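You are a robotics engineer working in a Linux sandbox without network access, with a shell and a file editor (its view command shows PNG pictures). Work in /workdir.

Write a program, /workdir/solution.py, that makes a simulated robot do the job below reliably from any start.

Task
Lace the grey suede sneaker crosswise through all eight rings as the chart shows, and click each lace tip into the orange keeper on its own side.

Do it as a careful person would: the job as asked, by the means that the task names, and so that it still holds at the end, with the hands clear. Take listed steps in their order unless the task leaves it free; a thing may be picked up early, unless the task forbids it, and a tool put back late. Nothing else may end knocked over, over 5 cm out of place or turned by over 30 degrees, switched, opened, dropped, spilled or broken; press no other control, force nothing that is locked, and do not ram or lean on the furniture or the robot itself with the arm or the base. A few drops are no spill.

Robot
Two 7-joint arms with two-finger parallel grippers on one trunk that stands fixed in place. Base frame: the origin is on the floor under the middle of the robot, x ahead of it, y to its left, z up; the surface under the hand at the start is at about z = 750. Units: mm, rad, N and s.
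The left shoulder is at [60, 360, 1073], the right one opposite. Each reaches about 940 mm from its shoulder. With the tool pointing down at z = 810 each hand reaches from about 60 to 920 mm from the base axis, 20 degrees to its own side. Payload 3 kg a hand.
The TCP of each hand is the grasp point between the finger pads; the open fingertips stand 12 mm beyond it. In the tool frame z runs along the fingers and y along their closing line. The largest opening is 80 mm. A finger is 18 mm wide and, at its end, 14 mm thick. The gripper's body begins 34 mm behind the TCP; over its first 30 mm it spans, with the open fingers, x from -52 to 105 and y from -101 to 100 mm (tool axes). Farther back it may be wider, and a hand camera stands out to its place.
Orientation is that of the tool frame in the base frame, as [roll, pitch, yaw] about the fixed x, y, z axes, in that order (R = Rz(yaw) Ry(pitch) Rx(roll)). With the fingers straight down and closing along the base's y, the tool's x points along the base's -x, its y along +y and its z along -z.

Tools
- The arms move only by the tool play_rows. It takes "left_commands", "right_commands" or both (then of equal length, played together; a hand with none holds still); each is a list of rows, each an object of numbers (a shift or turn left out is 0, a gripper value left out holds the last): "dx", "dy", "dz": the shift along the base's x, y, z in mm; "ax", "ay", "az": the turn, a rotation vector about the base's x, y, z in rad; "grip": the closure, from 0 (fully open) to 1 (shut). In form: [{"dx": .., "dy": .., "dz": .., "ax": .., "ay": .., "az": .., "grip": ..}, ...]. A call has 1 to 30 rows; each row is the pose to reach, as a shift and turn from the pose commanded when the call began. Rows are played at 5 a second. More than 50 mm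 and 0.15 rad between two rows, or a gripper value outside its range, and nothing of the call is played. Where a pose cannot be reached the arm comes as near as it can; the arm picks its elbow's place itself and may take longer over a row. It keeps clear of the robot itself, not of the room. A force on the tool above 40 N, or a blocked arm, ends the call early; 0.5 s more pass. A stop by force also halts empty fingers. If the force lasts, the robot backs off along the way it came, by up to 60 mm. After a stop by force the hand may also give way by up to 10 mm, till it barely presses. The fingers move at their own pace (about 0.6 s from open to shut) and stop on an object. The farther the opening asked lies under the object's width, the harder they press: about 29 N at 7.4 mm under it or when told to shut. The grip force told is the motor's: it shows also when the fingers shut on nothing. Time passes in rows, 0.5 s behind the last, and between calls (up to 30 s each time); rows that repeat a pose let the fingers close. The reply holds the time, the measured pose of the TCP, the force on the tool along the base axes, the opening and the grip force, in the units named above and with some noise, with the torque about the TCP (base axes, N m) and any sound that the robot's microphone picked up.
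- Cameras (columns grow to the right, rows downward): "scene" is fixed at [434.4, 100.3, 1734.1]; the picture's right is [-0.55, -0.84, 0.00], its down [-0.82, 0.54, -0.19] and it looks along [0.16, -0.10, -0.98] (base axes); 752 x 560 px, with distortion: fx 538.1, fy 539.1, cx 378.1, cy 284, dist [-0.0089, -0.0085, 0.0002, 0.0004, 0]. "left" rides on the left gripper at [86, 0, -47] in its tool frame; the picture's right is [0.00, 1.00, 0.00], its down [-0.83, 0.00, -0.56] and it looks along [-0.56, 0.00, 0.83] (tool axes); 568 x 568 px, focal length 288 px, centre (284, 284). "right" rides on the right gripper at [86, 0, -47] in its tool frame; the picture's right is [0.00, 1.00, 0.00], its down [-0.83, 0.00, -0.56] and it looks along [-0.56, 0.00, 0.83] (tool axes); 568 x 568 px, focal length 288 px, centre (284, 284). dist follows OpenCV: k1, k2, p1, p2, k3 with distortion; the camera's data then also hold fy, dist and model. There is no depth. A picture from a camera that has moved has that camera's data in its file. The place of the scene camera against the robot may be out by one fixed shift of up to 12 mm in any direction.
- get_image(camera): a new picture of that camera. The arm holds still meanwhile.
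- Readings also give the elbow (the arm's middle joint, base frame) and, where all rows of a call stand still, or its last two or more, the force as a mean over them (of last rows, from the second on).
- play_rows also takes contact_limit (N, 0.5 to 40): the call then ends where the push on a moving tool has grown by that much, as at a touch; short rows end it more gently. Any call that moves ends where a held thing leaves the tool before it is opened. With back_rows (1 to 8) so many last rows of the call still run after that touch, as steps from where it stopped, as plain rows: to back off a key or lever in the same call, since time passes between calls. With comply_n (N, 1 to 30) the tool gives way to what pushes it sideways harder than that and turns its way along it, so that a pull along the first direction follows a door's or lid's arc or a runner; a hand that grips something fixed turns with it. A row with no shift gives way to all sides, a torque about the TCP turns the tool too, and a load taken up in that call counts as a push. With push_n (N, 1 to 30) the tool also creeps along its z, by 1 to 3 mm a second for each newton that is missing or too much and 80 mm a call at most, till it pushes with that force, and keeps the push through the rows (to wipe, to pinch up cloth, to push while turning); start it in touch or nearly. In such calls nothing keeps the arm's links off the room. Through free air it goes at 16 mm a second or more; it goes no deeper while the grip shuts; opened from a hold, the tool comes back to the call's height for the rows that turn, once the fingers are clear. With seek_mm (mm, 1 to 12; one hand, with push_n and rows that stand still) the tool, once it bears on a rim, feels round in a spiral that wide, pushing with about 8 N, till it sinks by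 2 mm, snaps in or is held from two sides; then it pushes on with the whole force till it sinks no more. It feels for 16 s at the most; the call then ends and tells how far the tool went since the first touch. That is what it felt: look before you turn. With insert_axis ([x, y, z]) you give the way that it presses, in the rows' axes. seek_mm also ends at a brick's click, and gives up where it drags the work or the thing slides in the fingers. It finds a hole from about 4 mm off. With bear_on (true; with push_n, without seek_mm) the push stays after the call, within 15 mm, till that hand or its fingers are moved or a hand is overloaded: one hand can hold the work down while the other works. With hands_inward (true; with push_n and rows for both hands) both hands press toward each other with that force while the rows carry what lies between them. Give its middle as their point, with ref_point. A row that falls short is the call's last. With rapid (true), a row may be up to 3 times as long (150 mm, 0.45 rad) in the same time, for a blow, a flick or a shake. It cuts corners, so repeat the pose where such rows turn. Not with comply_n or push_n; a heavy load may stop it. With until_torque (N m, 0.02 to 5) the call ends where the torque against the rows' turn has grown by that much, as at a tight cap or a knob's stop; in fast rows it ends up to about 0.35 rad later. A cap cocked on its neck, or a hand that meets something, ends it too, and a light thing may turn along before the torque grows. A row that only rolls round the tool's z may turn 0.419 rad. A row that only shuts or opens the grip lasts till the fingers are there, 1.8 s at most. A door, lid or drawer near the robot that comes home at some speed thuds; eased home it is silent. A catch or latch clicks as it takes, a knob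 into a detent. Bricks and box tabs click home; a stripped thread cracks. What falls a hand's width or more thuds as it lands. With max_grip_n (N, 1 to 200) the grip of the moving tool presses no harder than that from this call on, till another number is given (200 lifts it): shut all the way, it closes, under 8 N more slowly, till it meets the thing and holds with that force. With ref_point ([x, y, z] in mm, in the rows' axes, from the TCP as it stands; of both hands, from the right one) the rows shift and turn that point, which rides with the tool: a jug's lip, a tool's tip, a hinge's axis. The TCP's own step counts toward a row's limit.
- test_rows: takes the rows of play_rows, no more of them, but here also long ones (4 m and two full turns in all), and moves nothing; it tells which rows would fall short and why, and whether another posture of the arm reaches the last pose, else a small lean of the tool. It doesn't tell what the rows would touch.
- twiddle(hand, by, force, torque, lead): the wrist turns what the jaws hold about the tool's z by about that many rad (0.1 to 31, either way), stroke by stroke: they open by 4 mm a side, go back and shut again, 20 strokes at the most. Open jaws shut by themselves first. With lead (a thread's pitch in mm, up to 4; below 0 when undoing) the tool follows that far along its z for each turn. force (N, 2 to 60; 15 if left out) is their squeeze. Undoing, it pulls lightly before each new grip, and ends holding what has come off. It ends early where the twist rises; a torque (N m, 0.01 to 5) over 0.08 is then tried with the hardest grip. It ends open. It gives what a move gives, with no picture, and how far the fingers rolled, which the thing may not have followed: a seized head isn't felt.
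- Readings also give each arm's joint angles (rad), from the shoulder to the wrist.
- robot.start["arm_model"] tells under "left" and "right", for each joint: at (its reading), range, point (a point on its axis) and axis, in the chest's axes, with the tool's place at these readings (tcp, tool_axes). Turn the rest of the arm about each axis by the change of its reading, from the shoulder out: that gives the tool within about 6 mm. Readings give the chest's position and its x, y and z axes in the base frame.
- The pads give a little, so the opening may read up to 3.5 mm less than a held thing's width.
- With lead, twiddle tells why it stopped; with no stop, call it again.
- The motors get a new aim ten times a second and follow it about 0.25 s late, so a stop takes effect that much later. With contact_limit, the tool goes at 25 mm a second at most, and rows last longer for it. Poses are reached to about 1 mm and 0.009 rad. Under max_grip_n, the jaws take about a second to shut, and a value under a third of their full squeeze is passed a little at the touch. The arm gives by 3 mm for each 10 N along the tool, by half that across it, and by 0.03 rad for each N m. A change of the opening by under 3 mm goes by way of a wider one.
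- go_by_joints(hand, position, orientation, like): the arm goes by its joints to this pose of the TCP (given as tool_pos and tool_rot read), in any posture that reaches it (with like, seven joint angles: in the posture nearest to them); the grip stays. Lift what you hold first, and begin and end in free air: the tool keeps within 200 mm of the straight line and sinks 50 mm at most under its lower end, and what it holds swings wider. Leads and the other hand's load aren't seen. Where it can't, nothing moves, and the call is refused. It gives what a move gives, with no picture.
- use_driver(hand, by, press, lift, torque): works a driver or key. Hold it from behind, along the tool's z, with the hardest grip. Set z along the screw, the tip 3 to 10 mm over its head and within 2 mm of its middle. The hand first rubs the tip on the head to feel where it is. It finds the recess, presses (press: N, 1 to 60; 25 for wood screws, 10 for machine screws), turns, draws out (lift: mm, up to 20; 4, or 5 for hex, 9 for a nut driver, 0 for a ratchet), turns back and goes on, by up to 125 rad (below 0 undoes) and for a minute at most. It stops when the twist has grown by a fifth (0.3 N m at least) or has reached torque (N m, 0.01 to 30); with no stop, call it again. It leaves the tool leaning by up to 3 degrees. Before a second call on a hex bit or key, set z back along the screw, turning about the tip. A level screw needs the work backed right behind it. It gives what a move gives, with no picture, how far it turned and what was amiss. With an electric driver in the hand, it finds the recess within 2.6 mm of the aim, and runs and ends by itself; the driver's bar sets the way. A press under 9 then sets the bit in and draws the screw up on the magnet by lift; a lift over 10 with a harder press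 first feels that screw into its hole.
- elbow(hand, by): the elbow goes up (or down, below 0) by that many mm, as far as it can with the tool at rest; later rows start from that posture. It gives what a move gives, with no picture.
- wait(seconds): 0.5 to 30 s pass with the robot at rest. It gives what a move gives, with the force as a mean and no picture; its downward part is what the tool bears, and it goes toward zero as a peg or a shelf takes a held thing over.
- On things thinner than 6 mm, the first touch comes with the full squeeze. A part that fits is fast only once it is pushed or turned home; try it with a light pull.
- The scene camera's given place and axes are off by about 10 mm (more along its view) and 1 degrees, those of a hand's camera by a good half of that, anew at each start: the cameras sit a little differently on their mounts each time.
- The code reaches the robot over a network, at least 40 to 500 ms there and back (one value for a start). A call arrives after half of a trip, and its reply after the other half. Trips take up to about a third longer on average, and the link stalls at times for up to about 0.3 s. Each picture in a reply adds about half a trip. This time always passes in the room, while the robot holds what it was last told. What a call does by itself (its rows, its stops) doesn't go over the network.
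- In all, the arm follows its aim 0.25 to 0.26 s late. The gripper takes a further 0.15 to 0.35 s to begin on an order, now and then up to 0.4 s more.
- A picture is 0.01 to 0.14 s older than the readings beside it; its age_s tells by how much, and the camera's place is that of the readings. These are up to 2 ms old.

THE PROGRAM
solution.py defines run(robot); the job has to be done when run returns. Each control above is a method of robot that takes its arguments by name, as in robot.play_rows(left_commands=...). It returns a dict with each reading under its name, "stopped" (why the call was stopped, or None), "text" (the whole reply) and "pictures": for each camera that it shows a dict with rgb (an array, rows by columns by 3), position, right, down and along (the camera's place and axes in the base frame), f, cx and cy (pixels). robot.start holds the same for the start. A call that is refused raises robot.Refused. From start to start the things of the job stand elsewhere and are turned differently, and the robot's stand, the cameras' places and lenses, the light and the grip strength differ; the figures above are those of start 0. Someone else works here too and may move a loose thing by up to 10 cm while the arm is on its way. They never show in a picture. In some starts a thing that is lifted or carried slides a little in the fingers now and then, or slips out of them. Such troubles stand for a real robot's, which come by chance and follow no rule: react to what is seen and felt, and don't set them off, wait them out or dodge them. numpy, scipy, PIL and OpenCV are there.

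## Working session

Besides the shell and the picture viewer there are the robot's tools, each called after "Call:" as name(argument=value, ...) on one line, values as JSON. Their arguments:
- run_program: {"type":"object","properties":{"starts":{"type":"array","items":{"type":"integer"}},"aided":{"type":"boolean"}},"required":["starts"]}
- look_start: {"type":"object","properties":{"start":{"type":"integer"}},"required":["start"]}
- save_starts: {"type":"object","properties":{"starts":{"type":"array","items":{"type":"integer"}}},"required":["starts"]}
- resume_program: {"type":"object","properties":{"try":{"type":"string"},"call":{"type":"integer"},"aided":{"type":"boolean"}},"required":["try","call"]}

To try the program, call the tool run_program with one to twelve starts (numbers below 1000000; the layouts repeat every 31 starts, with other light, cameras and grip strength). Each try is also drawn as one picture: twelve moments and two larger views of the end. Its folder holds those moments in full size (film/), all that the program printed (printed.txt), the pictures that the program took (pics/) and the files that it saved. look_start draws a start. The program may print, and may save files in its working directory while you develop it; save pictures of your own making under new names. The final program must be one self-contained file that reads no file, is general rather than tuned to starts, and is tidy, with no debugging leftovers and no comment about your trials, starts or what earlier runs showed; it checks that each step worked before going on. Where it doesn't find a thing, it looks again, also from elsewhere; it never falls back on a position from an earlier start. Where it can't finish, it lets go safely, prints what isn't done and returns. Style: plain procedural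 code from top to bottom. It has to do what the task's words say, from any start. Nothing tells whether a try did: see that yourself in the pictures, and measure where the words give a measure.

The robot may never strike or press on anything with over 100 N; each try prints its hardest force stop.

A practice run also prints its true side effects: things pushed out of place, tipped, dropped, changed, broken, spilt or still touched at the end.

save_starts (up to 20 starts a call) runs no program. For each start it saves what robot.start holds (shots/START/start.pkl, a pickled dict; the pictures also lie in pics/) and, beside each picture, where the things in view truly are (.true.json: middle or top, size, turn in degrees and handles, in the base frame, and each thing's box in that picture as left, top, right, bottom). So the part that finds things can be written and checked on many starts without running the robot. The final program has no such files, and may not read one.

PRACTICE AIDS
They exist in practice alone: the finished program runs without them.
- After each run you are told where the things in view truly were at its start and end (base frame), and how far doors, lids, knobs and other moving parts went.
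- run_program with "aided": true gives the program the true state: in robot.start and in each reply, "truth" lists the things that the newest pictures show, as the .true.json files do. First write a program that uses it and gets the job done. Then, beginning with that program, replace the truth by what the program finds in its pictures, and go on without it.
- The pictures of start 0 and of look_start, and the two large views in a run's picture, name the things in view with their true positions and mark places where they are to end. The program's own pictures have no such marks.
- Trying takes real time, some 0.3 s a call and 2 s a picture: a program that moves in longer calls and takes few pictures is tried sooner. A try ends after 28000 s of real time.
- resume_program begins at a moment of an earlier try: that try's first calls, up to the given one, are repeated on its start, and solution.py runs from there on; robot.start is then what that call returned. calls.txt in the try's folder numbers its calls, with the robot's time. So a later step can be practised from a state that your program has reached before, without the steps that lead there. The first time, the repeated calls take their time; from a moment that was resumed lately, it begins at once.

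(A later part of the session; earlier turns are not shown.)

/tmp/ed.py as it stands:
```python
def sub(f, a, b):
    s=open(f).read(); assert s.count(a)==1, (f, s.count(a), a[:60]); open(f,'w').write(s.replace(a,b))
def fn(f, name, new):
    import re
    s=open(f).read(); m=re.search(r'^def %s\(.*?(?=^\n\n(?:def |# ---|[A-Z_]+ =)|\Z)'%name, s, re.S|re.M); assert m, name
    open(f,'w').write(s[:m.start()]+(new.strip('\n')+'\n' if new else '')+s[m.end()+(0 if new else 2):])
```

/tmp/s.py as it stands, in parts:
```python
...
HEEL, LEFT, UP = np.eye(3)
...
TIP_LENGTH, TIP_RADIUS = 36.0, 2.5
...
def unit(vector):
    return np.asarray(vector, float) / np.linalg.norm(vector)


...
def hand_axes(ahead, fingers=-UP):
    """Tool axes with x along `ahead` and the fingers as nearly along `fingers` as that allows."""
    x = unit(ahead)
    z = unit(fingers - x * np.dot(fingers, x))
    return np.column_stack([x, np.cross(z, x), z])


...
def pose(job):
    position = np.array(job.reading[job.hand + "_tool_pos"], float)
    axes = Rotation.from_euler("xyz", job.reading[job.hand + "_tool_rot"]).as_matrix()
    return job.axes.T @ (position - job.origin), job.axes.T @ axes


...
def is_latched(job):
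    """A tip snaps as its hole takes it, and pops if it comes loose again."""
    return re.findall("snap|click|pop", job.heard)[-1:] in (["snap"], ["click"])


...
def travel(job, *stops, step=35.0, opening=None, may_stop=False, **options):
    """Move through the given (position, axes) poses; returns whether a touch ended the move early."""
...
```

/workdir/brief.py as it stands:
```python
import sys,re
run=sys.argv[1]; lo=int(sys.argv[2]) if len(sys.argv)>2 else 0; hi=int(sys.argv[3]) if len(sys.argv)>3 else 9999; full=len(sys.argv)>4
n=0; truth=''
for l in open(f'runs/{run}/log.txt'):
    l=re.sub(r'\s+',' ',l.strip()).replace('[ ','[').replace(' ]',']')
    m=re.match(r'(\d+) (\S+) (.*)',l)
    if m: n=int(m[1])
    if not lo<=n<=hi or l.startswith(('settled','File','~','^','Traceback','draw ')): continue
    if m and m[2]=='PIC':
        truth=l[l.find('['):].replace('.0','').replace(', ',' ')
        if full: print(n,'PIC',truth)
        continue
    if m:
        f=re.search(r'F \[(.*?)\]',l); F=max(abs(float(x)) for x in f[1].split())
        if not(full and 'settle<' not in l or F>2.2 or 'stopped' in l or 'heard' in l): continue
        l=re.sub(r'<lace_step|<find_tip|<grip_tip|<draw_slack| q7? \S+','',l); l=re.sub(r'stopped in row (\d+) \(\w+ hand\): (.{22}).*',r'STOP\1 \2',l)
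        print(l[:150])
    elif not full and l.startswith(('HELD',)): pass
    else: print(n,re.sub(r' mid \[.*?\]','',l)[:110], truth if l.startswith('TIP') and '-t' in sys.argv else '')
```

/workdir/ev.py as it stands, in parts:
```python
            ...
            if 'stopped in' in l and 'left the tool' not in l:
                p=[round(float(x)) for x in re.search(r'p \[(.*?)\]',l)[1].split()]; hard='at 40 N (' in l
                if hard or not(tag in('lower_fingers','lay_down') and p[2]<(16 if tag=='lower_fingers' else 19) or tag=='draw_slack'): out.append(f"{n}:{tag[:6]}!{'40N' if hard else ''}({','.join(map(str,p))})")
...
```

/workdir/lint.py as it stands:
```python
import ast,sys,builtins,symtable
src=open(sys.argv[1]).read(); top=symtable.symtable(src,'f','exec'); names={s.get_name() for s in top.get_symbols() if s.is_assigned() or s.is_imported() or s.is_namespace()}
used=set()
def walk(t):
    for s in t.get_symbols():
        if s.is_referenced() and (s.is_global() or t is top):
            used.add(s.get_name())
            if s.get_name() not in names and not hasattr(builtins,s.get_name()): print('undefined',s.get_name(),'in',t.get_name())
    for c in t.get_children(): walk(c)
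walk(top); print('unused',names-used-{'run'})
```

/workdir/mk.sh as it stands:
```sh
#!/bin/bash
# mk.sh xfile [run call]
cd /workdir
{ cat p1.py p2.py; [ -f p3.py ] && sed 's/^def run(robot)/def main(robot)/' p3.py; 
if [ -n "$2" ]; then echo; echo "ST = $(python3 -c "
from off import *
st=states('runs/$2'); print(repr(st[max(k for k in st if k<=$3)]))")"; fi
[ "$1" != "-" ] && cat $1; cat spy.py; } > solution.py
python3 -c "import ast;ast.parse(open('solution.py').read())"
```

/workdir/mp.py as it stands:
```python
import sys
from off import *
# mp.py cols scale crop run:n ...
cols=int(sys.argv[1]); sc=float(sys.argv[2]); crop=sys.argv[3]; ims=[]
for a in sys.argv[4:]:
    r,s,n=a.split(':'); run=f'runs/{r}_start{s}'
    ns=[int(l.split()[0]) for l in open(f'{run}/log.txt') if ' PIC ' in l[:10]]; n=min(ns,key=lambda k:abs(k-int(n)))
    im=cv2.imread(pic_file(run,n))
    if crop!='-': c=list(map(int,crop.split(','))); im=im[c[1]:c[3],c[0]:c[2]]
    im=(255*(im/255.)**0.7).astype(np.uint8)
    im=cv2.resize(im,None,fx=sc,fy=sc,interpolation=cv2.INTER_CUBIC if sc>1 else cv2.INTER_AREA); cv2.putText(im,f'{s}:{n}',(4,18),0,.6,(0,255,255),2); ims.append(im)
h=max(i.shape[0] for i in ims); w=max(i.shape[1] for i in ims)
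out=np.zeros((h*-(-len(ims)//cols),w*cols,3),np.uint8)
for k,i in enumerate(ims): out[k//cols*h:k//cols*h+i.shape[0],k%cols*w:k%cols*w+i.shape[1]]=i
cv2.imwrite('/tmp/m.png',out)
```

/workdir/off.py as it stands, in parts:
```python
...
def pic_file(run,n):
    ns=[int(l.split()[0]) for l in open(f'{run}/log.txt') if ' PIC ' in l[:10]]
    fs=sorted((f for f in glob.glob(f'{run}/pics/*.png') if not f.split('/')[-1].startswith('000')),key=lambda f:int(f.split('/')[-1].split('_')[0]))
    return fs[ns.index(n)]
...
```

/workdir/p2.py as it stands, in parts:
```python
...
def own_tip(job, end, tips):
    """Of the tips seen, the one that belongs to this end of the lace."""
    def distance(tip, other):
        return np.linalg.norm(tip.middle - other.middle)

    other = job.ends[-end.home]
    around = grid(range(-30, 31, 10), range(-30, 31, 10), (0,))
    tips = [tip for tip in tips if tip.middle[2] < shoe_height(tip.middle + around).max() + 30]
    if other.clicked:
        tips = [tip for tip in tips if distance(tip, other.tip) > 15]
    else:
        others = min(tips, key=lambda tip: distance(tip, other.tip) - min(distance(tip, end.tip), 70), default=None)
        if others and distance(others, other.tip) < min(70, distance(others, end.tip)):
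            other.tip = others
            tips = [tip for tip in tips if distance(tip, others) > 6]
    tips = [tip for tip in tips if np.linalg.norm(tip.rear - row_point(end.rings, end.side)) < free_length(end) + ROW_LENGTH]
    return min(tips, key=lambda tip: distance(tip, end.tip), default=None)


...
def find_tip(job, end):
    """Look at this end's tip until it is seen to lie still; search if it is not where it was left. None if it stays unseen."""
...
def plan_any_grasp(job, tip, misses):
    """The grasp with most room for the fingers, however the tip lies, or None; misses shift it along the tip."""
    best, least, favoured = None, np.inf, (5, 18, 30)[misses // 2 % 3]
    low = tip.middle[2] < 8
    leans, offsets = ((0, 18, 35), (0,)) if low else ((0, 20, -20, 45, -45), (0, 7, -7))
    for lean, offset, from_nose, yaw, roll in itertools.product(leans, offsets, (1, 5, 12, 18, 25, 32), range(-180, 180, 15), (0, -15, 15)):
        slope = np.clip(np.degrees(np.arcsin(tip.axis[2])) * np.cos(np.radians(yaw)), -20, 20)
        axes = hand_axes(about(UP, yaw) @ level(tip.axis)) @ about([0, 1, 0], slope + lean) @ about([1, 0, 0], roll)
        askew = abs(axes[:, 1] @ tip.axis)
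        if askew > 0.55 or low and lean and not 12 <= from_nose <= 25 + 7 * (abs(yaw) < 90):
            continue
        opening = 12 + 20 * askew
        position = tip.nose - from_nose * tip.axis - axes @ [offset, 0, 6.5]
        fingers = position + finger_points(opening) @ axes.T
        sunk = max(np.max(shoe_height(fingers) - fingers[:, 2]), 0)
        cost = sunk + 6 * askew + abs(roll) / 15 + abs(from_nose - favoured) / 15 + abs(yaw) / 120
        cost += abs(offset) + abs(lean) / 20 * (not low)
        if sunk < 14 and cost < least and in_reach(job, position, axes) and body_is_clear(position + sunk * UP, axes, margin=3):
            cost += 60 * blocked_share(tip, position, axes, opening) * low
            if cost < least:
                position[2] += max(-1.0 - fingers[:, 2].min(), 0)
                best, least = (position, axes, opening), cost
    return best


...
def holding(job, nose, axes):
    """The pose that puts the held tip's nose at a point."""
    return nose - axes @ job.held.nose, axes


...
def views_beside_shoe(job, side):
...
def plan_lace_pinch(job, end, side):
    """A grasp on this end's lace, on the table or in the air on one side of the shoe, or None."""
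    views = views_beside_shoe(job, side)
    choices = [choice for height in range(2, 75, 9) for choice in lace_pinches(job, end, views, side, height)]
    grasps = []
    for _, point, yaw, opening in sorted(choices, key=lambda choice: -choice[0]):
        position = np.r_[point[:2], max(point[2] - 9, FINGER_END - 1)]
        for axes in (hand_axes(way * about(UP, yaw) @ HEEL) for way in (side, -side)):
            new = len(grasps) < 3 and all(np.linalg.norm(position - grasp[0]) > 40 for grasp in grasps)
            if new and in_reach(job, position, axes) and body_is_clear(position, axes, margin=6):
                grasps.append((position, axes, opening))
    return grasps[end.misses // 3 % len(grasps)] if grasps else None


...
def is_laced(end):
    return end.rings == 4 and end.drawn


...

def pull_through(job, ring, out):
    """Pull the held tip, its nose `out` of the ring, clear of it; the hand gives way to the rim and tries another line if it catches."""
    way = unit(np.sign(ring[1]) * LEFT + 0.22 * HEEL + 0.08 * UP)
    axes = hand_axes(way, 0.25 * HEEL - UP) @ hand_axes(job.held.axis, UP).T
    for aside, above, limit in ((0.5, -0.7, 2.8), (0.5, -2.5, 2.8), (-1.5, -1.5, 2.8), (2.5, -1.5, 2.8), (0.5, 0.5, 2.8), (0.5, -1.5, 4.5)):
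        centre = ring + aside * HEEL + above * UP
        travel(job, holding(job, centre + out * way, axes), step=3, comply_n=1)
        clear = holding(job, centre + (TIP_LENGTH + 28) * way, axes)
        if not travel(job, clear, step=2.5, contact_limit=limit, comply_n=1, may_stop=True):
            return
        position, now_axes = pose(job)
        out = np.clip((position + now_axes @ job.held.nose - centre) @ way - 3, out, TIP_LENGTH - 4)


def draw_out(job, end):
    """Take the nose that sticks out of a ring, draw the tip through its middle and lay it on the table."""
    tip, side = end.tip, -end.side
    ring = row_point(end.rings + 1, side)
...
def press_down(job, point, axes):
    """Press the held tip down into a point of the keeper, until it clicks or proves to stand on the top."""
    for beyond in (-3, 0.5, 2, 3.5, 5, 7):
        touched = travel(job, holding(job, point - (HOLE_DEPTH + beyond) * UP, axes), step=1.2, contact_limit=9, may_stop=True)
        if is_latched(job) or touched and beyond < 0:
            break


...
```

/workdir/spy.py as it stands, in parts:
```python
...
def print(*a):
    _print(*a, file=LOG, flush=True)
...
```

```bash
cd /workdir; python3 - <<'EOF'
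import glob,re
import numpy as np
from off import *
for run in sorted(glob.glob('runs/03[2-6]_*')+glob.glob('runs/041_*')):
    try: L=[re.sub(r'\s+',' ',l.strip()).replace('[ ','[').replace(' ]',']') for l in open(run+'/log.txt')]
    except FileNotFoundError: continue
    tip=None; sh=False
    for i,l in enumerate(L):
        if l.startswith('TIP'): tip=l; sh=False
        if 'free_spot<shift_tip' in l: sh=True
        if sh and re.match(r'\d+ \S+ (close_softly|close_on)<pinch',l):
            m=re.match(r'TIP (\S+) rings (\d) nose \[(.*?)\] mid .* axis \[(.*?)\]',tip); nose=np.array(m[3].split(),float); ax=unit(np.array(m[4].split(),float))
            if nose[2]>7: continue
            p=np.array(re.search(r'p \[(.*?)\]',l)[1].split(),float); az=float(re.search(r'az (\S+)',l)[1]); w=re.search(r' w (\S+)',l)[1]
            nxt=[x for x in L[i+1:i+5] if x.startswith(('HELD','Trying'))]
            d=p-nose
            print(run[5:].replace('_start',':'),l.split()[0],'fn %.0f side %.1f z %.1f'%(-d[:2]@ax[:2],d@np.cross(UP,ax),p[2]),'yaw %.0f'%((az-np.degrees(np.arctan2(ax[1],ax[0]))+180)%360-180),'w',w,'F',re.search(r'F \[(.*?)\]',l)[1].split()[2],nxt and nxt[0][:36])
EOF
python3 brief.py 041_start201 582 593 f | cut -c1-120
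```

```text
033:101 550 fn 16 side 2.1 z 15.4 yaw -0 w 4.8 F -0.3 HELD [6.2 0. 19.8] [82. 0. 58.]
033:101 551 fn 16 side 2.1 z 15.4 yaw -0 w 4.3 F 0.2 HELD [6.2 0. 19.8] [82. 0. 58.]
033:109 289 fn 0 side 0.4 z 12.3 yaw -0 w 4.6 F -0.3 HELD [0.1 0. 9.8] [100. 0. -0.]
033:109 290 fn 0 side 0.4 z 12.3 yaw -0 w 4.6 F -0.6 HELD [0.1 0. 9.8] [100. 0. -0.]
033:109 291 fn 0 side 0.4 z 12.3 yaw -0 w 4.2 F 0.3 HELD [0.1 0. 9.8] [100. 0. -0.]
033:109 393 fn 5 side 0.5 z 12.4 yaw 30 w 4.3 F 0.4 HELD [4.6 0. 9.6] [100. 0. -1.]
033:109 394 fn 5 side 0.5 z 12.4 yaw 30 w 3.4 F 0.3 HELD [4.6 0. 9.6] [100. 0. -1.]
033:109 673 fn 34 side 0.6 z 15.6 yaw -30 w 5.0 F -0.3 HELD [28. -0. 22.9] [95. -0. 31.]
033:109 674 fn 34 side 0.6 z 15.6 yaw -30 w 4.2 F -0.5 HELD [28. -0. 22.9] [95. -0. 31.]
033:110 585 fn 21 side 2.2 z 15.3 yaw -30 w 4.4 F -0.1 HELD [10.3 -0. 22.4] [82. -0. 57.]
033:110 586 fn 21 side 2.2 z 15.3 yaw -30 w 3.7 F 0.1 HELD [10.3 -0. 22.4] [82. -0. 57.]
033:110 608 fn 14 side -2.8 z 15.0 yaw 1 w 4.7 F -0.7 HELD [17.7 0. 6.5] [100. 0. -0.]
033:110 609 fn 14 side -2.8 z 15.0 yaw 1 w 4.7 F 0.2 HELD [17.7 0. 6.5] [100. 0. -0.]
033:110 610 fn 14 side -2.8 z 15.0 yaw 1 w 4.5 F 0.5 HELD [17.7 0. 6.5] [100. 0. -0.]
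033:114 573 fn 12 side 0.7 z 12.3 yaw -165 w 4.5 F 0.5 HELD [-11.4 -0. 9.9] [-100. -0. 1.]
033:114 574 fn 12 side 0.7 z 12.3 yaw -165 w 4.6 F -0.4 HELD [-11.4 -0. 9.9] [-100. -0. 1.]
033:123 566 fn 11 side 1.2 z 12.7 yaw -0 w 4.8 F 0.6 HELD [11.1 0. 9.7] [100. 0. 0.]
033:123 567 fn 11 side 1.2 z 12.8 yaw -0 w 4.3 F -0.4 HELD [11.1 0. 9.7] [100. 0. 0.]
035:156 175 fn 12 side 0.5 z 14.4 yaw 15 w 4.7 F 1.9 HELD [10.8 0. 9.9] [100. 0. -1.]
035:156 501 fn 1 side -0.7 z 13.2 yaw -15 w 4.0 F -0.1 HELD [1.9 -0. 10.5] [100. -0. 1.]
035:157 257 fn 6 side -2.1 z 12.8 yaw -0 w 4.7 F -0.1 []
035:157 347 fn 6 side -1.0 z 17.5 yaw 0 w 4.6 F 0.8 HELD [12.6 -0. 13.7] [95. -0. 31.]
035:158 598 fn 32 side 0.5 z 13.0 yaw -0 w 4.3 F -0.1 HELD [32. 0. 10.2] [100. 0. -0.]
035:160 369 fn 32 side -0.6 z 12.6 yaw 30 w 4.9 F 0.3 HELD [32.3 0. 8.6] [100. 0. 0.]
035:160 618 fn -0 side -0.0 z 13.0 yaw 0 w 4.7 F 0.1 HELD [0.1 0. 10.5] [100. 0. 0.]
035:162 557 fn 22 side 1.1 z 15.3 yaw -14 w 4.8 F 0.2 HELD [11. -0. 23.3] [82. -0. 57.]
035:165 460 fn 37 side 0.0 z 15.4 yaw -1 w 2.6 F -0.1 Trying again: the fingers have misse
035:165 832 fn 33 side -0.1 z 12.3 yaw 30 w 4.8 F -0.3 HELD [32.6 0. 9.7] [100. 0. 0.]
035:165 879 fn 32 side 0.4 z 12.6 yaw 180 w 4.6 F -0.9 HELD [-32. 0. 9.9] [-100. 0. -1.]
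035:165 1061 fn 33 side 0.3 z 12.4 yaw 0 w 4.4 F 1. HELD [32.8 0. 9.9] [100. 0. 0.]
035:166 471 fn 5 side 0.1 z 12.3 yaw 150 w 4.4 F 0.3 HELD [-5.3 0. 9.7] [-100. 0. -0.]
035:166 965 fn 7 side 0.4 z 12.2 yaw 0 w 4.5 F -0.1 HELD [6.7 0. 9.7] [100. 0. -0.]
036:155 470 fn 14 side 0.9 z 14.5 yaw 0 w 4.8 F 0.3 HELD [10. 0. 15.7] [95. 0. 31.]
036:155 629 fn 32 side -0.3 z 12.4 yaw 166 w 1.8 F 0.7 Trying again: the fingers have misse
036:155 651 fn 29 side 1.6 z 19.9 yaw -1 w 0.2 F 1.9 Trying again: the fingers have misse
036:155 704 fn 6 side -0.5 z 16.3 yaw 1 w 4.9 F -1. HELD [11.3 0. 9.2] [97. 0. 24.]
036:157 767 fn 17 side -1.9 z 14.5 yaw 180 w 4.8 F -0.5 HELD [-19.5 0. 6.3] [-95. -0. -31.]
036:161 383 fn 30 side -1.8 z 14.7 yaw 0 w 0.0 F 0.1 Trying again: the fingers have misse
036:161 449 fn 43 side 63.8 z 12.5 yaw -180 w 2.3 F -0.4 []
036:161 753 fn 26 side -1.6 z 16.8 yaw 30 w 2.6 F 6.3 Trying again: something is in the wa
036:161 803 fn 32 side 0.2 z 13.1 yaw 180 w 4.7 F -0.3 HELD [-31.7 0. 10.2] [-100. 0. -0.]
036:161 829 fn 1 side 0.4 z 12.4 yaw -15 w 4.1 F 0.5 HELD [1.1 0. 9.4] [100. -0. 0.]
036:166 196 fn 1 side -0.7 z 12.3 yaw 16 w 3.9 F 0.5 HELD [1.6 0. 9.8] [100. 0. 0.]
036:166 773 fn 12 side 0.4 z 12.5 yaw 150 w 4.8 F 0.1 HELD [-12. 0. 10.] [-100. 0. 0.]
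036:167 703 fn 21 side 1.6 z 20.7 yaw -1 w 0.1 F 2.2 Trying again: the fingers have misse
036:167 728 fn 16 side 0.9 z 19.7 yaw 15 w 2.1 F 1.4 Trying again: the fingers have misse
036:167 951 fn 0 side 0.1 z 15.5 yaw 77 w 4.4 F -0.2 HELD [5.2 0. 18.] [36. 0. 93.]
036:167 976 fn 33 side -4.0 z 17.1 yaw -0 w 0.0 F -0.5 Trying again: the fingers have misse
036:167 996 fn 32 side -3.0 z 17.4 yaw -0 w 0.0 F 0. Trying again: the fingers have misse
036:167 1046 fn 25 side 1.3 z 12.3 yaw -0 w 4.9 F 1.8 []
036:168 38 fn 4 side 0.0 z 12.3 yaw -15 w 4.7 F -0.2 HELD [4.1 0. 9.8] [100. -0. 0.]
036:168 544 fn 5 side 0.4 z 12.9 yaw -0 w 4.8 F 0.2 HELD [4.8 0. 8.5] [100. -0. -0.]
036:169 352 fn 36 side -1.4 z 19.4 yaw 1 w 0.0 F 1.4 Trying again: the fingers have misse
036:169 373 fn 36 side -1.7 z 19.6 yaw -0 w 0.3 F -0.6 Trying again: the fingers have misse
036:169 425 fn 37 side -1.4 z 19.5 yaw 0 w 0.0 F 0.7 Trying again: the fingers have misse
036:169 444 fn 35 side -2.1 z 20.2 yaw 1 w 0.0 F 1.2 Trying again: the fingers have misse
036:169 497 fn 32 side -0.8 z 12.4 yaw -150 w 4.7 F 3.2 HELD [-32.5 0. 10.] [-100. -0. 0.]
036:172 529 fn 5 side -1.2 z 12.5 yaw 0 w 3.8 F 0.6 HELD [4.9 -0. 9.6] [100. -0. -0.]
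036:172 582 fn 5 side -0.1 z 12.3 yaw 30 w 0.0 F 0.4 Trying again: the fingers have misse
036:172 602 fn 5 side 2.9 z 17.1 yaw -0 w 0.0 F -0.5 Trying again: the fingers have misse
036:172 659 fn 19 side 1.5 z 14.8 yaw -30 w 4.6 F 0.2 HELD [15. 0. 17.7] [95. -0. 31.]
036:172 749 fn 6 side 1.9 z 17.4 yaw 0 w 0.4 F -0.5 Trying again: the fingers have misse
036:172 772 fn 6 side 1.3 z 19.3 yaw 30 w 0.0 F 0. Trying again: the fingers have misse
036:172 858 fn 1 side -0.0 z 12.7 yaw 15 w 3.9 F -0.2 HELD [0.9 0. 8.9] [100. 0. 0.]
036:173 171 fn 7 side -0.5 z 12.4 yaw -1 w 4.8 F 0. HELD [6.8 -0. 10.] [100. -0. 0.]
041:201 529 fn 33 side -0.4 z 14.7 yaw 1 w 4.4 F 0.2 HELD [27.7 0. 21.6] [95. 0. 31.]
041:201 593 fn 16 side 2.9 z 19.6 yaw -15 w 0.0 F 3.2 Trying again: the fingers have misse
041:201 613 fn 15 side 2.1 z 20.0 yaw -15 w 0.2 F 1. Trying again: the fingers have misse
041:202 560 fn 34 side -0.0 z 14.9 yaw -30 w 4.9 F 0.3 HELD [28.2 -0. 22.1] [95. -0. 31.]
041:203 829 fn 31 side -0.3 z 12.2 yaw 1 w 4.8 F -0.1 HELD [31.5 0. 9.4] [100. 0. -0.]
041:203 890 fn 33 side 0.5 z 12.4 yaw 150 w 4.9 F 0.7 HELD [-32.9 0. 10.] [-100. 0. 0.]
041:205 544 fn 4 side 0.2 z 13.3 yaw -0 w 4.8 F -0.7 HELD [5.1 0. 5.9] [100. -0. -0.]
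041:206 512 fn 31 side 0.5 z 12.1 yaw -30 w 4.2 F -0.2 HELD [31.6 0. 9.6] [100. -0. 0.]
041:206 540 fn 4 side -0.0 z 12.3 yaw -0 w 4.7 F 0.4 HELD [4.3 0. 9.7] [100. 0. -1.]
041:207 528 fn 32 side -0.3 z 12.6 yaw 29 w 4.2 F 1.1 HELD [31.6 0. 10.3] [100. 0. 0.]
041:209 538 fn 32 side 0.1 z 12.2 yaw -30 w 4.8 F 0.7 HELD [31.6 0. 9.7] [100. -0. 0.]
041:211 37 fn 5 side -0.7 z 12.4 yaw -15 w 5.0 F -0.2 HELD [4.9 -0. 9.9] [100. -0. -0.]
582 PIC [([-62 333 3] 90) ([1 -12 133] 0)]
582 TIP 1 rings 4 nose [-62.9 350.6 2.5] axis [-5. 100. -0.] len 35.1 
583 t1101 free_spot<shift_tip<<genexpr> p [-73.9 170.8 267.4] az -90 F [-0.1 0.3 0.7] w 30.1 g 0.0
584 PIC [([-62 333 3] 90) ([1 -12 133] 0)]
585 t1107 pinch p [-72.3 286.1 239.] az 129 F [-0.3 0.1 0.4] w 20.3 g 0.1
586 t1111 pinch p [-69.1 327.4 31.1] az 78 F [-0.3 -0.9 0.4] w 20.3 g 0.1
588 t1114 lower_fingers<pinch p [-64.9 336.7 20.7] az 78 F [0.2 -0.5 -0.8] w 20.3 g 0.0
589 t1115 set_opening<pinch p [-64.9 336.6 20.8] az 78 F [0.3 -0.7 0.2] w 11.1 g 0.1
590 t1116 lower_fingers<pinch p [-64.8 335.3 19.8] az 78 F [-0.3 0.5 -0.2] w 11.1 g 0.0
591 t1117 lower_fingers<pinch p [-64.9 335.2 19.7] az 78 F [-0.4 -0.7 0.] w 11.1 g 0.0
592 t1118 lower_fingers<pinch p [-64.8 335. 19.] az 78 F [0.2 -0.5 1.4] w 11.1 g 0.1 STOP2 the force on the tool 
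593 t1120 close_softly<pinch p [-65. 334.7 19.6] az 78 F [0.1 -0.2 3.2] w 0.0 g 3.7
593 Trying again: the fingers have missed the tip. 
```

```bash
cd /workdir; sed -n '/^399 /,/^408 /p' runs/041_start211/log.txt | cut -c1-260; echo; sed -n '/^454 /,/^465 /p' runs/041_start211/log.txt | cut -c1-260; grep -l "40 N\|above 40" runs/03[1-6]*/log.txt runs/041*/log.txt | head -20
```

```text
399 PIC tips_near<find_tip<find_tip [([-253.0, 142.0, 3.0], 90), ([-68.0, -143.0, 3.0], 90)]
   TIP -1 rings 2 nose [ -71.9 -159.9    2.5] mid [ -67.7 -142.4    2.5] axis [-23. -97.   0.] len 35.3
400 t832 pinch<grip_tip<grip_tip p [ -63.6 -128.8   26.6] az -103 F [-0.   0.2 -0.2] w 21.5 g 0.1 q 0.6,0.5,-0.3,-0.2  
   settled [ 0.5 -1.   0.1] [0.2 0.  0.2]
401 t834 lower_fingers<pinch<grip_tip p [ -64.3 -127.1   13.7] az -103 F [-0.1 -0.6  0.2] w 21.5 g 0.0 q 0.6,0.5,-0.3,-0.3  
402 t836 set_opening<pinch<grip_tip p [ -65.  -127.1   13.8] az -104 F [-0.3  0.1 -0.1] w 10.9 g 0.0 q 0.6,0.5,-0.3,-0.2  
403 t837 lower_fingers<pinch<grip_tip p [ -63.8 -128.4   12.3] az -104 F [ 1.4 -1.5  1.9] w 10.9 g 0.0 q 0.6,0.6,-0.3,-0.3  
404 t838 lower_fingers<pinch<grip_tip p [ -63.7 -127.5   12.3] az -103 F [-0.3 -1.2  1.4] w 10.9 g 0.0 q 0.6,0.6,-0.3,-0.3 stopped in row 2 (right hand): the force on the tool passed its limit at 40 N (the readings are from after the stop); the commanded pose 
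405 t840 close_softly<pinch<grip_tip p [ -63.7 -127.4   12.4] az -103 F [-0.1  0.8 -0.4] w 4.6 g 7.3 q 0.6,0.6,-0.3,-0.3  
406 t842 squeeze<pinch<grip_tip p [ -63.7 -127.4   12.4] az -103 F [-0.3 -0.5  0.1] w 4.0 g 21.1 q 0.6,0.6,-0.3,-0.3  
   HELD [33.4  0.   9.9] [100.   0.   0.]
407 t848 draw_slack<draw_slack p [ -64.  -127.   160.1] az -103 F [-0.2 -0.  -0.3] w 4.0 g 21.0 q 0.7,0.2,-0.5,-0.0  
408 t855 draw_slack<draw_slack p [ -64.2 -125.3  308.1] az -103 F [ 0.5 -0.3 -0.4] w 4.0 g 21.2 q 0.7,-0.1,-0.5,0.1  

454 t945 pinch<grip_tip<grip_tip p [-58.8 122.9  25.3] az 71 F [0.4 0.3 0.4] w 21.8 g 0.0 q 0.5,1.1,-0.3,-3.1  
455 t947 settle<settle<pinch p [-58.2 125.3  27.2] az 71 F [ 0.2 -0.5  0.4] w 21.8 g 0.0 q 0.5,1.1,-0.3,-3.1  
   settled [ 0.1 -0.4  0.7] [ 0.   0.1 -0.1]
456 t949 lower_fingers<pinch<grip_tip p [-58.8 127.7  13.7] az 71 F [ 0.8  1.3 -0.4] w 21.8 g 0.1 q 0.5,1.2,-0.3,-3.1  
457 t950 set_opening<pinch<grip_tip p [-58.9 127.8  13.7] az 71 F [-0.3 -0.4 -0.6] w 10.9 g 0.0 q 0.5,1.2,-0.3,-3.1  
458 t952 lower_fingers<pinch<grip_tip p [-58.  126.1  12.4] az 71 F [0.6 0.4 0.7] w 10.8 g 0.1 q 0.5,1.2,-0.3,-3.1  
459 t953 lower_fingers<pinch<grip_tip p [-58.2 125.5  12.4] az 72 F [-0.6  0.5  2.9] w 10.9 g 0.0 q 0.5,1.2,-0.3,-3.1  
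460 t954 lower_fingers<pinch<grip_tip p [-58.2 125.5  12.4] az 71 F [ 0.4 -0.5  2.9] w 10.9 g 0.1 q 0.5,1.2,-0.3,-3.1  
461 t955 close_softly<pinch<grip_tip p [-58.4 125.3  12.4] az 71 F [ 0.  -0.4  0.6] w 7.9 g 0.3 q 0.5,1.2,-0.3,-3.1 stopped in row 1 (right hand): the force on the tool passed its limit at 40 N (the readings are from after the stop); the commanded pose is now 
462 t957 squeeze<pinch<grip_tip p [-58.3 125.5  12.4] az 71 F [-0.8  0.8 -0.4] w 4.1 g 21.3 q 0.5,1.2,-0.3,-3.1  
   HELD [33.2 -0.   9.9] [100.  -0.  -0.]
463 t964 draw_slack<draw_slack p [-58.9 125.6 159.6] az 71 F [-0.9  1.2  0.1] w 4.1 g 20.9 q 0.5,0.9,-0.4,-3.1  
464 t970 draw_slack<draw_slack p [-57.7 120.6 308.3] az 71 F [-0.1 -0.2 -0.3] w 4.1 g 20.8 q 0.6,0.6,-0.4,-3.1  
465 t977 draw_slack<draw_slack p [-57.3 118.8 456.7] az 70 F [-0.3  0.3 -0.7] w 4.1 g 21.3 q 0.6,0.5,-0.4,-3.1  
runs/032_start75/log.txt
runs/033_start101/log.txt
runs/033_start112/log.txt
runs/035_start156/log.txt
runs/035_start162/log.txt
runs/036_start161/log.txt
runs/041_start211/log.txt
```

```bash
cd /workdir; for i in 1 2 3; do cp p$i.py old/p${i}_041.py; done; cat > /tmp/e.py <<'EOF'
import sys; sys.path.insert(0,'/tmp')
from ed import *
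fn('p2.py','pull_through','''
def pull_through(job, ring, out):
    """Pull the held tip, its nose `out` of the ring, clear of it; the hand gives way to the rim and tries other lines if it catches.

    The stiff tip passes best a little low, and the lace behind it a little high.
    """
    way = unit(np.sign(ring[1]) * LEFT + 0.22 * HEEL + 0.08 * UP)
    axes = hand_axes(way, 0.25 * HEEL - UP) @ hand_axes(job.held.axis, UP).T
    for attempt, (aside, above) in enumerate(((0.5, -0.7), (0.5, -2.5), (2.5, -1.5), (-1.5, -1.5), (0.5, 0.5), (0.5, -1.5))):
        centre = ring + aside * HEEL + (above + 4 * (out > TIP_LENGTH + 3)) * UP
        travel(job, holding(job, centre + out * way, axes), step=3, comply_n=1)
        clear = holding(job, centre + (TIP_LENGTH + 28) * way, axes)
        if not travel(job, clear, step=2.5, contact_limit=2.8 + 0.3 * attempt, comply_n=1, may_stop=True):
            return
        position, now_axes = pose(job)
        out = max((position + now_axes @ job.held.nose - centre) @ way - 4, out)
''')
sub('p2.py','''        if is_latched(job) or touched and beyond < 0:
''','''        if is_latched(job) or beyond < 0 and (touched or job.reading[job.hand + "_force"][2] > 4.8):
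''')
sub('p2.py','''    leans, offsets = ((0, 18, 35), (0,)) if low else ((0, 20, -20, 45, -45), (0, 7, -7))
    for lean, offset, from_nose, yaw, roll in itertools.product(leans, offsets, (1, 5, 12, 18, 25, 32), range(-180, 180, 15), (0, -15, 15)):
''','''    leans, rolls, offsets = ((0, 18, 35), (0,), (0,)) if low else ((0, 20, -20, 45, -45), (0, -15, 15), (0, 7, -7))
    for lean, offset, from_nose, yaw, roll in itertools.product(leans, offsets, (1, 5, 12, 18, 25, 32), range(-180, 180, 15), rolls):
''')
sub('p2.py','''    views = views_beside_shoe(job, side)
    choices = [choice''','''    other = job.ends[-end.home]
    if side == other.side and is_laced(other) and not other.clicked:
        find_tip(job, other)  # a laced end wanders as it springs straight, and must not be taken for this one
    views = views_beside_shoe(job, side)
    choices = [choice''')
EOF
python3 /tmp/e.py; python3 brief.py 041_start203 560 850 | cut -c1-130; python3 mp.py 4 0.7 - 041:203:572 041:203:638 041:203:643 041:203:690 041:203:770 041:203:788 041:203:821 041:203:847
```

```text
561 Trying again: the fingers have missed the tip. 
566 shoe [0. 0. 0.] 999.0 
568 shoe [0. 0. 0.] 999.0 
570 shoe [0. 0. 0.] 999.0 
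574 shoe [0. 0. 0.] 999.0 
576 shoe [0. 0. 0.] 999.0 
578 shoe [0. 0. 0.] 999.0 
602 shoe [0. 0. 0.] 999.0 
604 shoe [0. 0. 0.] 999.0 
606 shoe [0. 0. 0.] 999.0 
610 shoe [0. 0. 0.] 999.0 
612 shoe [0. 0. 0.] 999.0 
614 shoe [0. 0. 0.] 999.0 
638 TIP -1 rings 4 nose [24.6 -50.6 58.3] axis [18. -43. -89.] len 32.9 
684 shoe [1.2 -0.5 0.] 1.4 
784 NOTIP -1 
799 t1502 lower_fingers<pinch<haul_lace p [-197.5 -68.4 12.3] az 180 F [-1. 0.2 -0.8] w 11.2 g 0.2 STOP2 the force on the tool 
804 t1522 haul_lace<<genexpr><free_tip p [-115.1 -93.3 332.4] az 180 F [0.8 0.9 -1.] w 2.2 g 20.9 STOP11 the force on the tool 
821 TIP -1 rings 4 nose [-286.4 -54. 2.8] axis [-71. 70. -0.] len 34.5 
828 t1575 lower_fingers<pinch p [-263.9 -75.8 12.2] az 136 F [-0.4 -0.2 0.] w 12.1 g 0.0 STOP9 the force on the tool 
847 TIP -1 rings 4 nose [-215.3 -158.4 2.6] axis [-99. 16. 0.] len 35.1 
```

View /tmp/m.png

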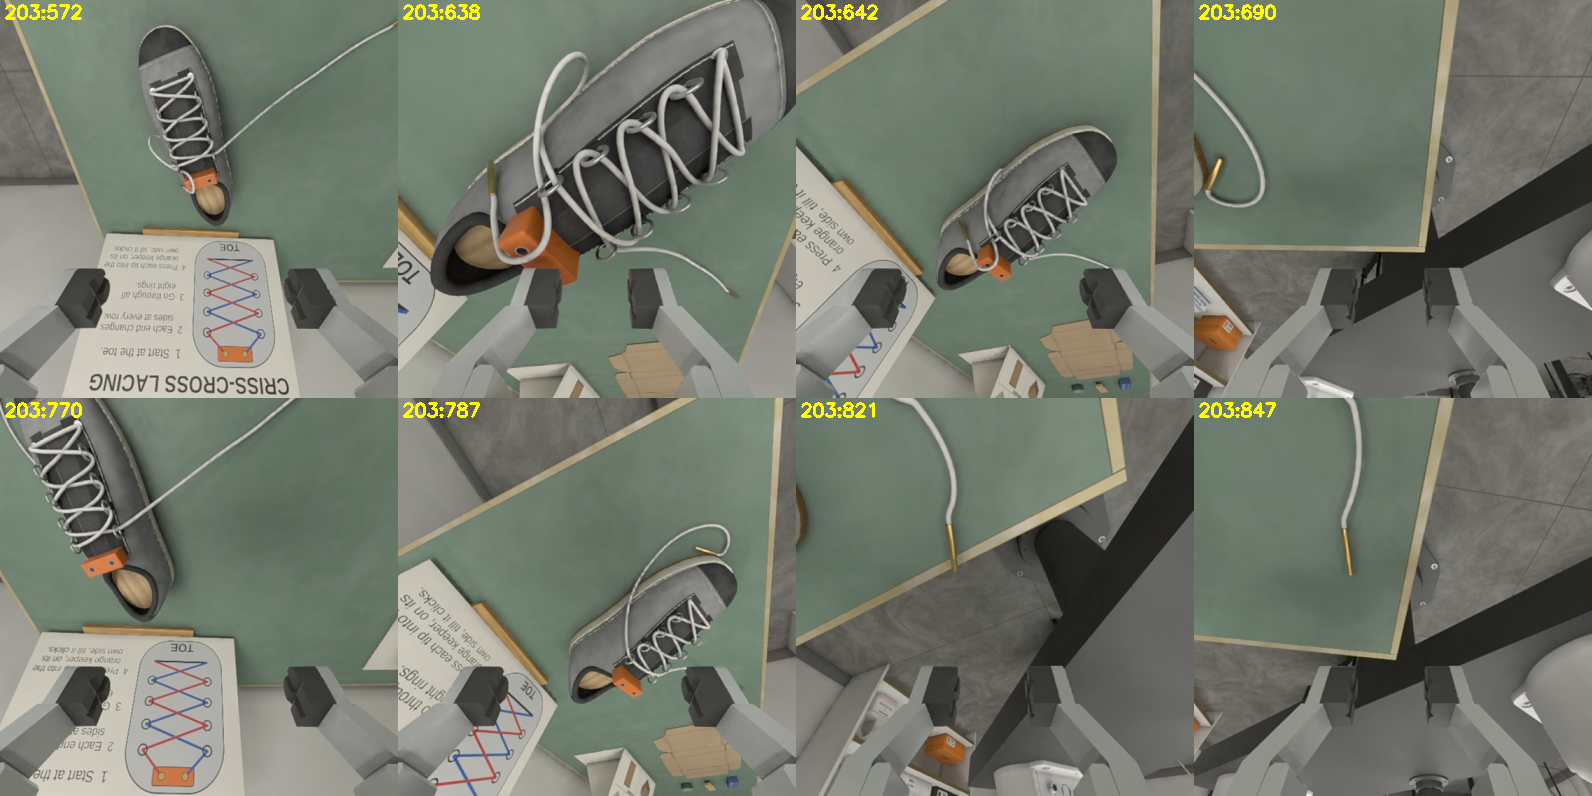

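```bash
cd /workdir; ./mk.sh -; python3 lint.py solution.py
```

```text
unused {'restore', 'pickle'}
```

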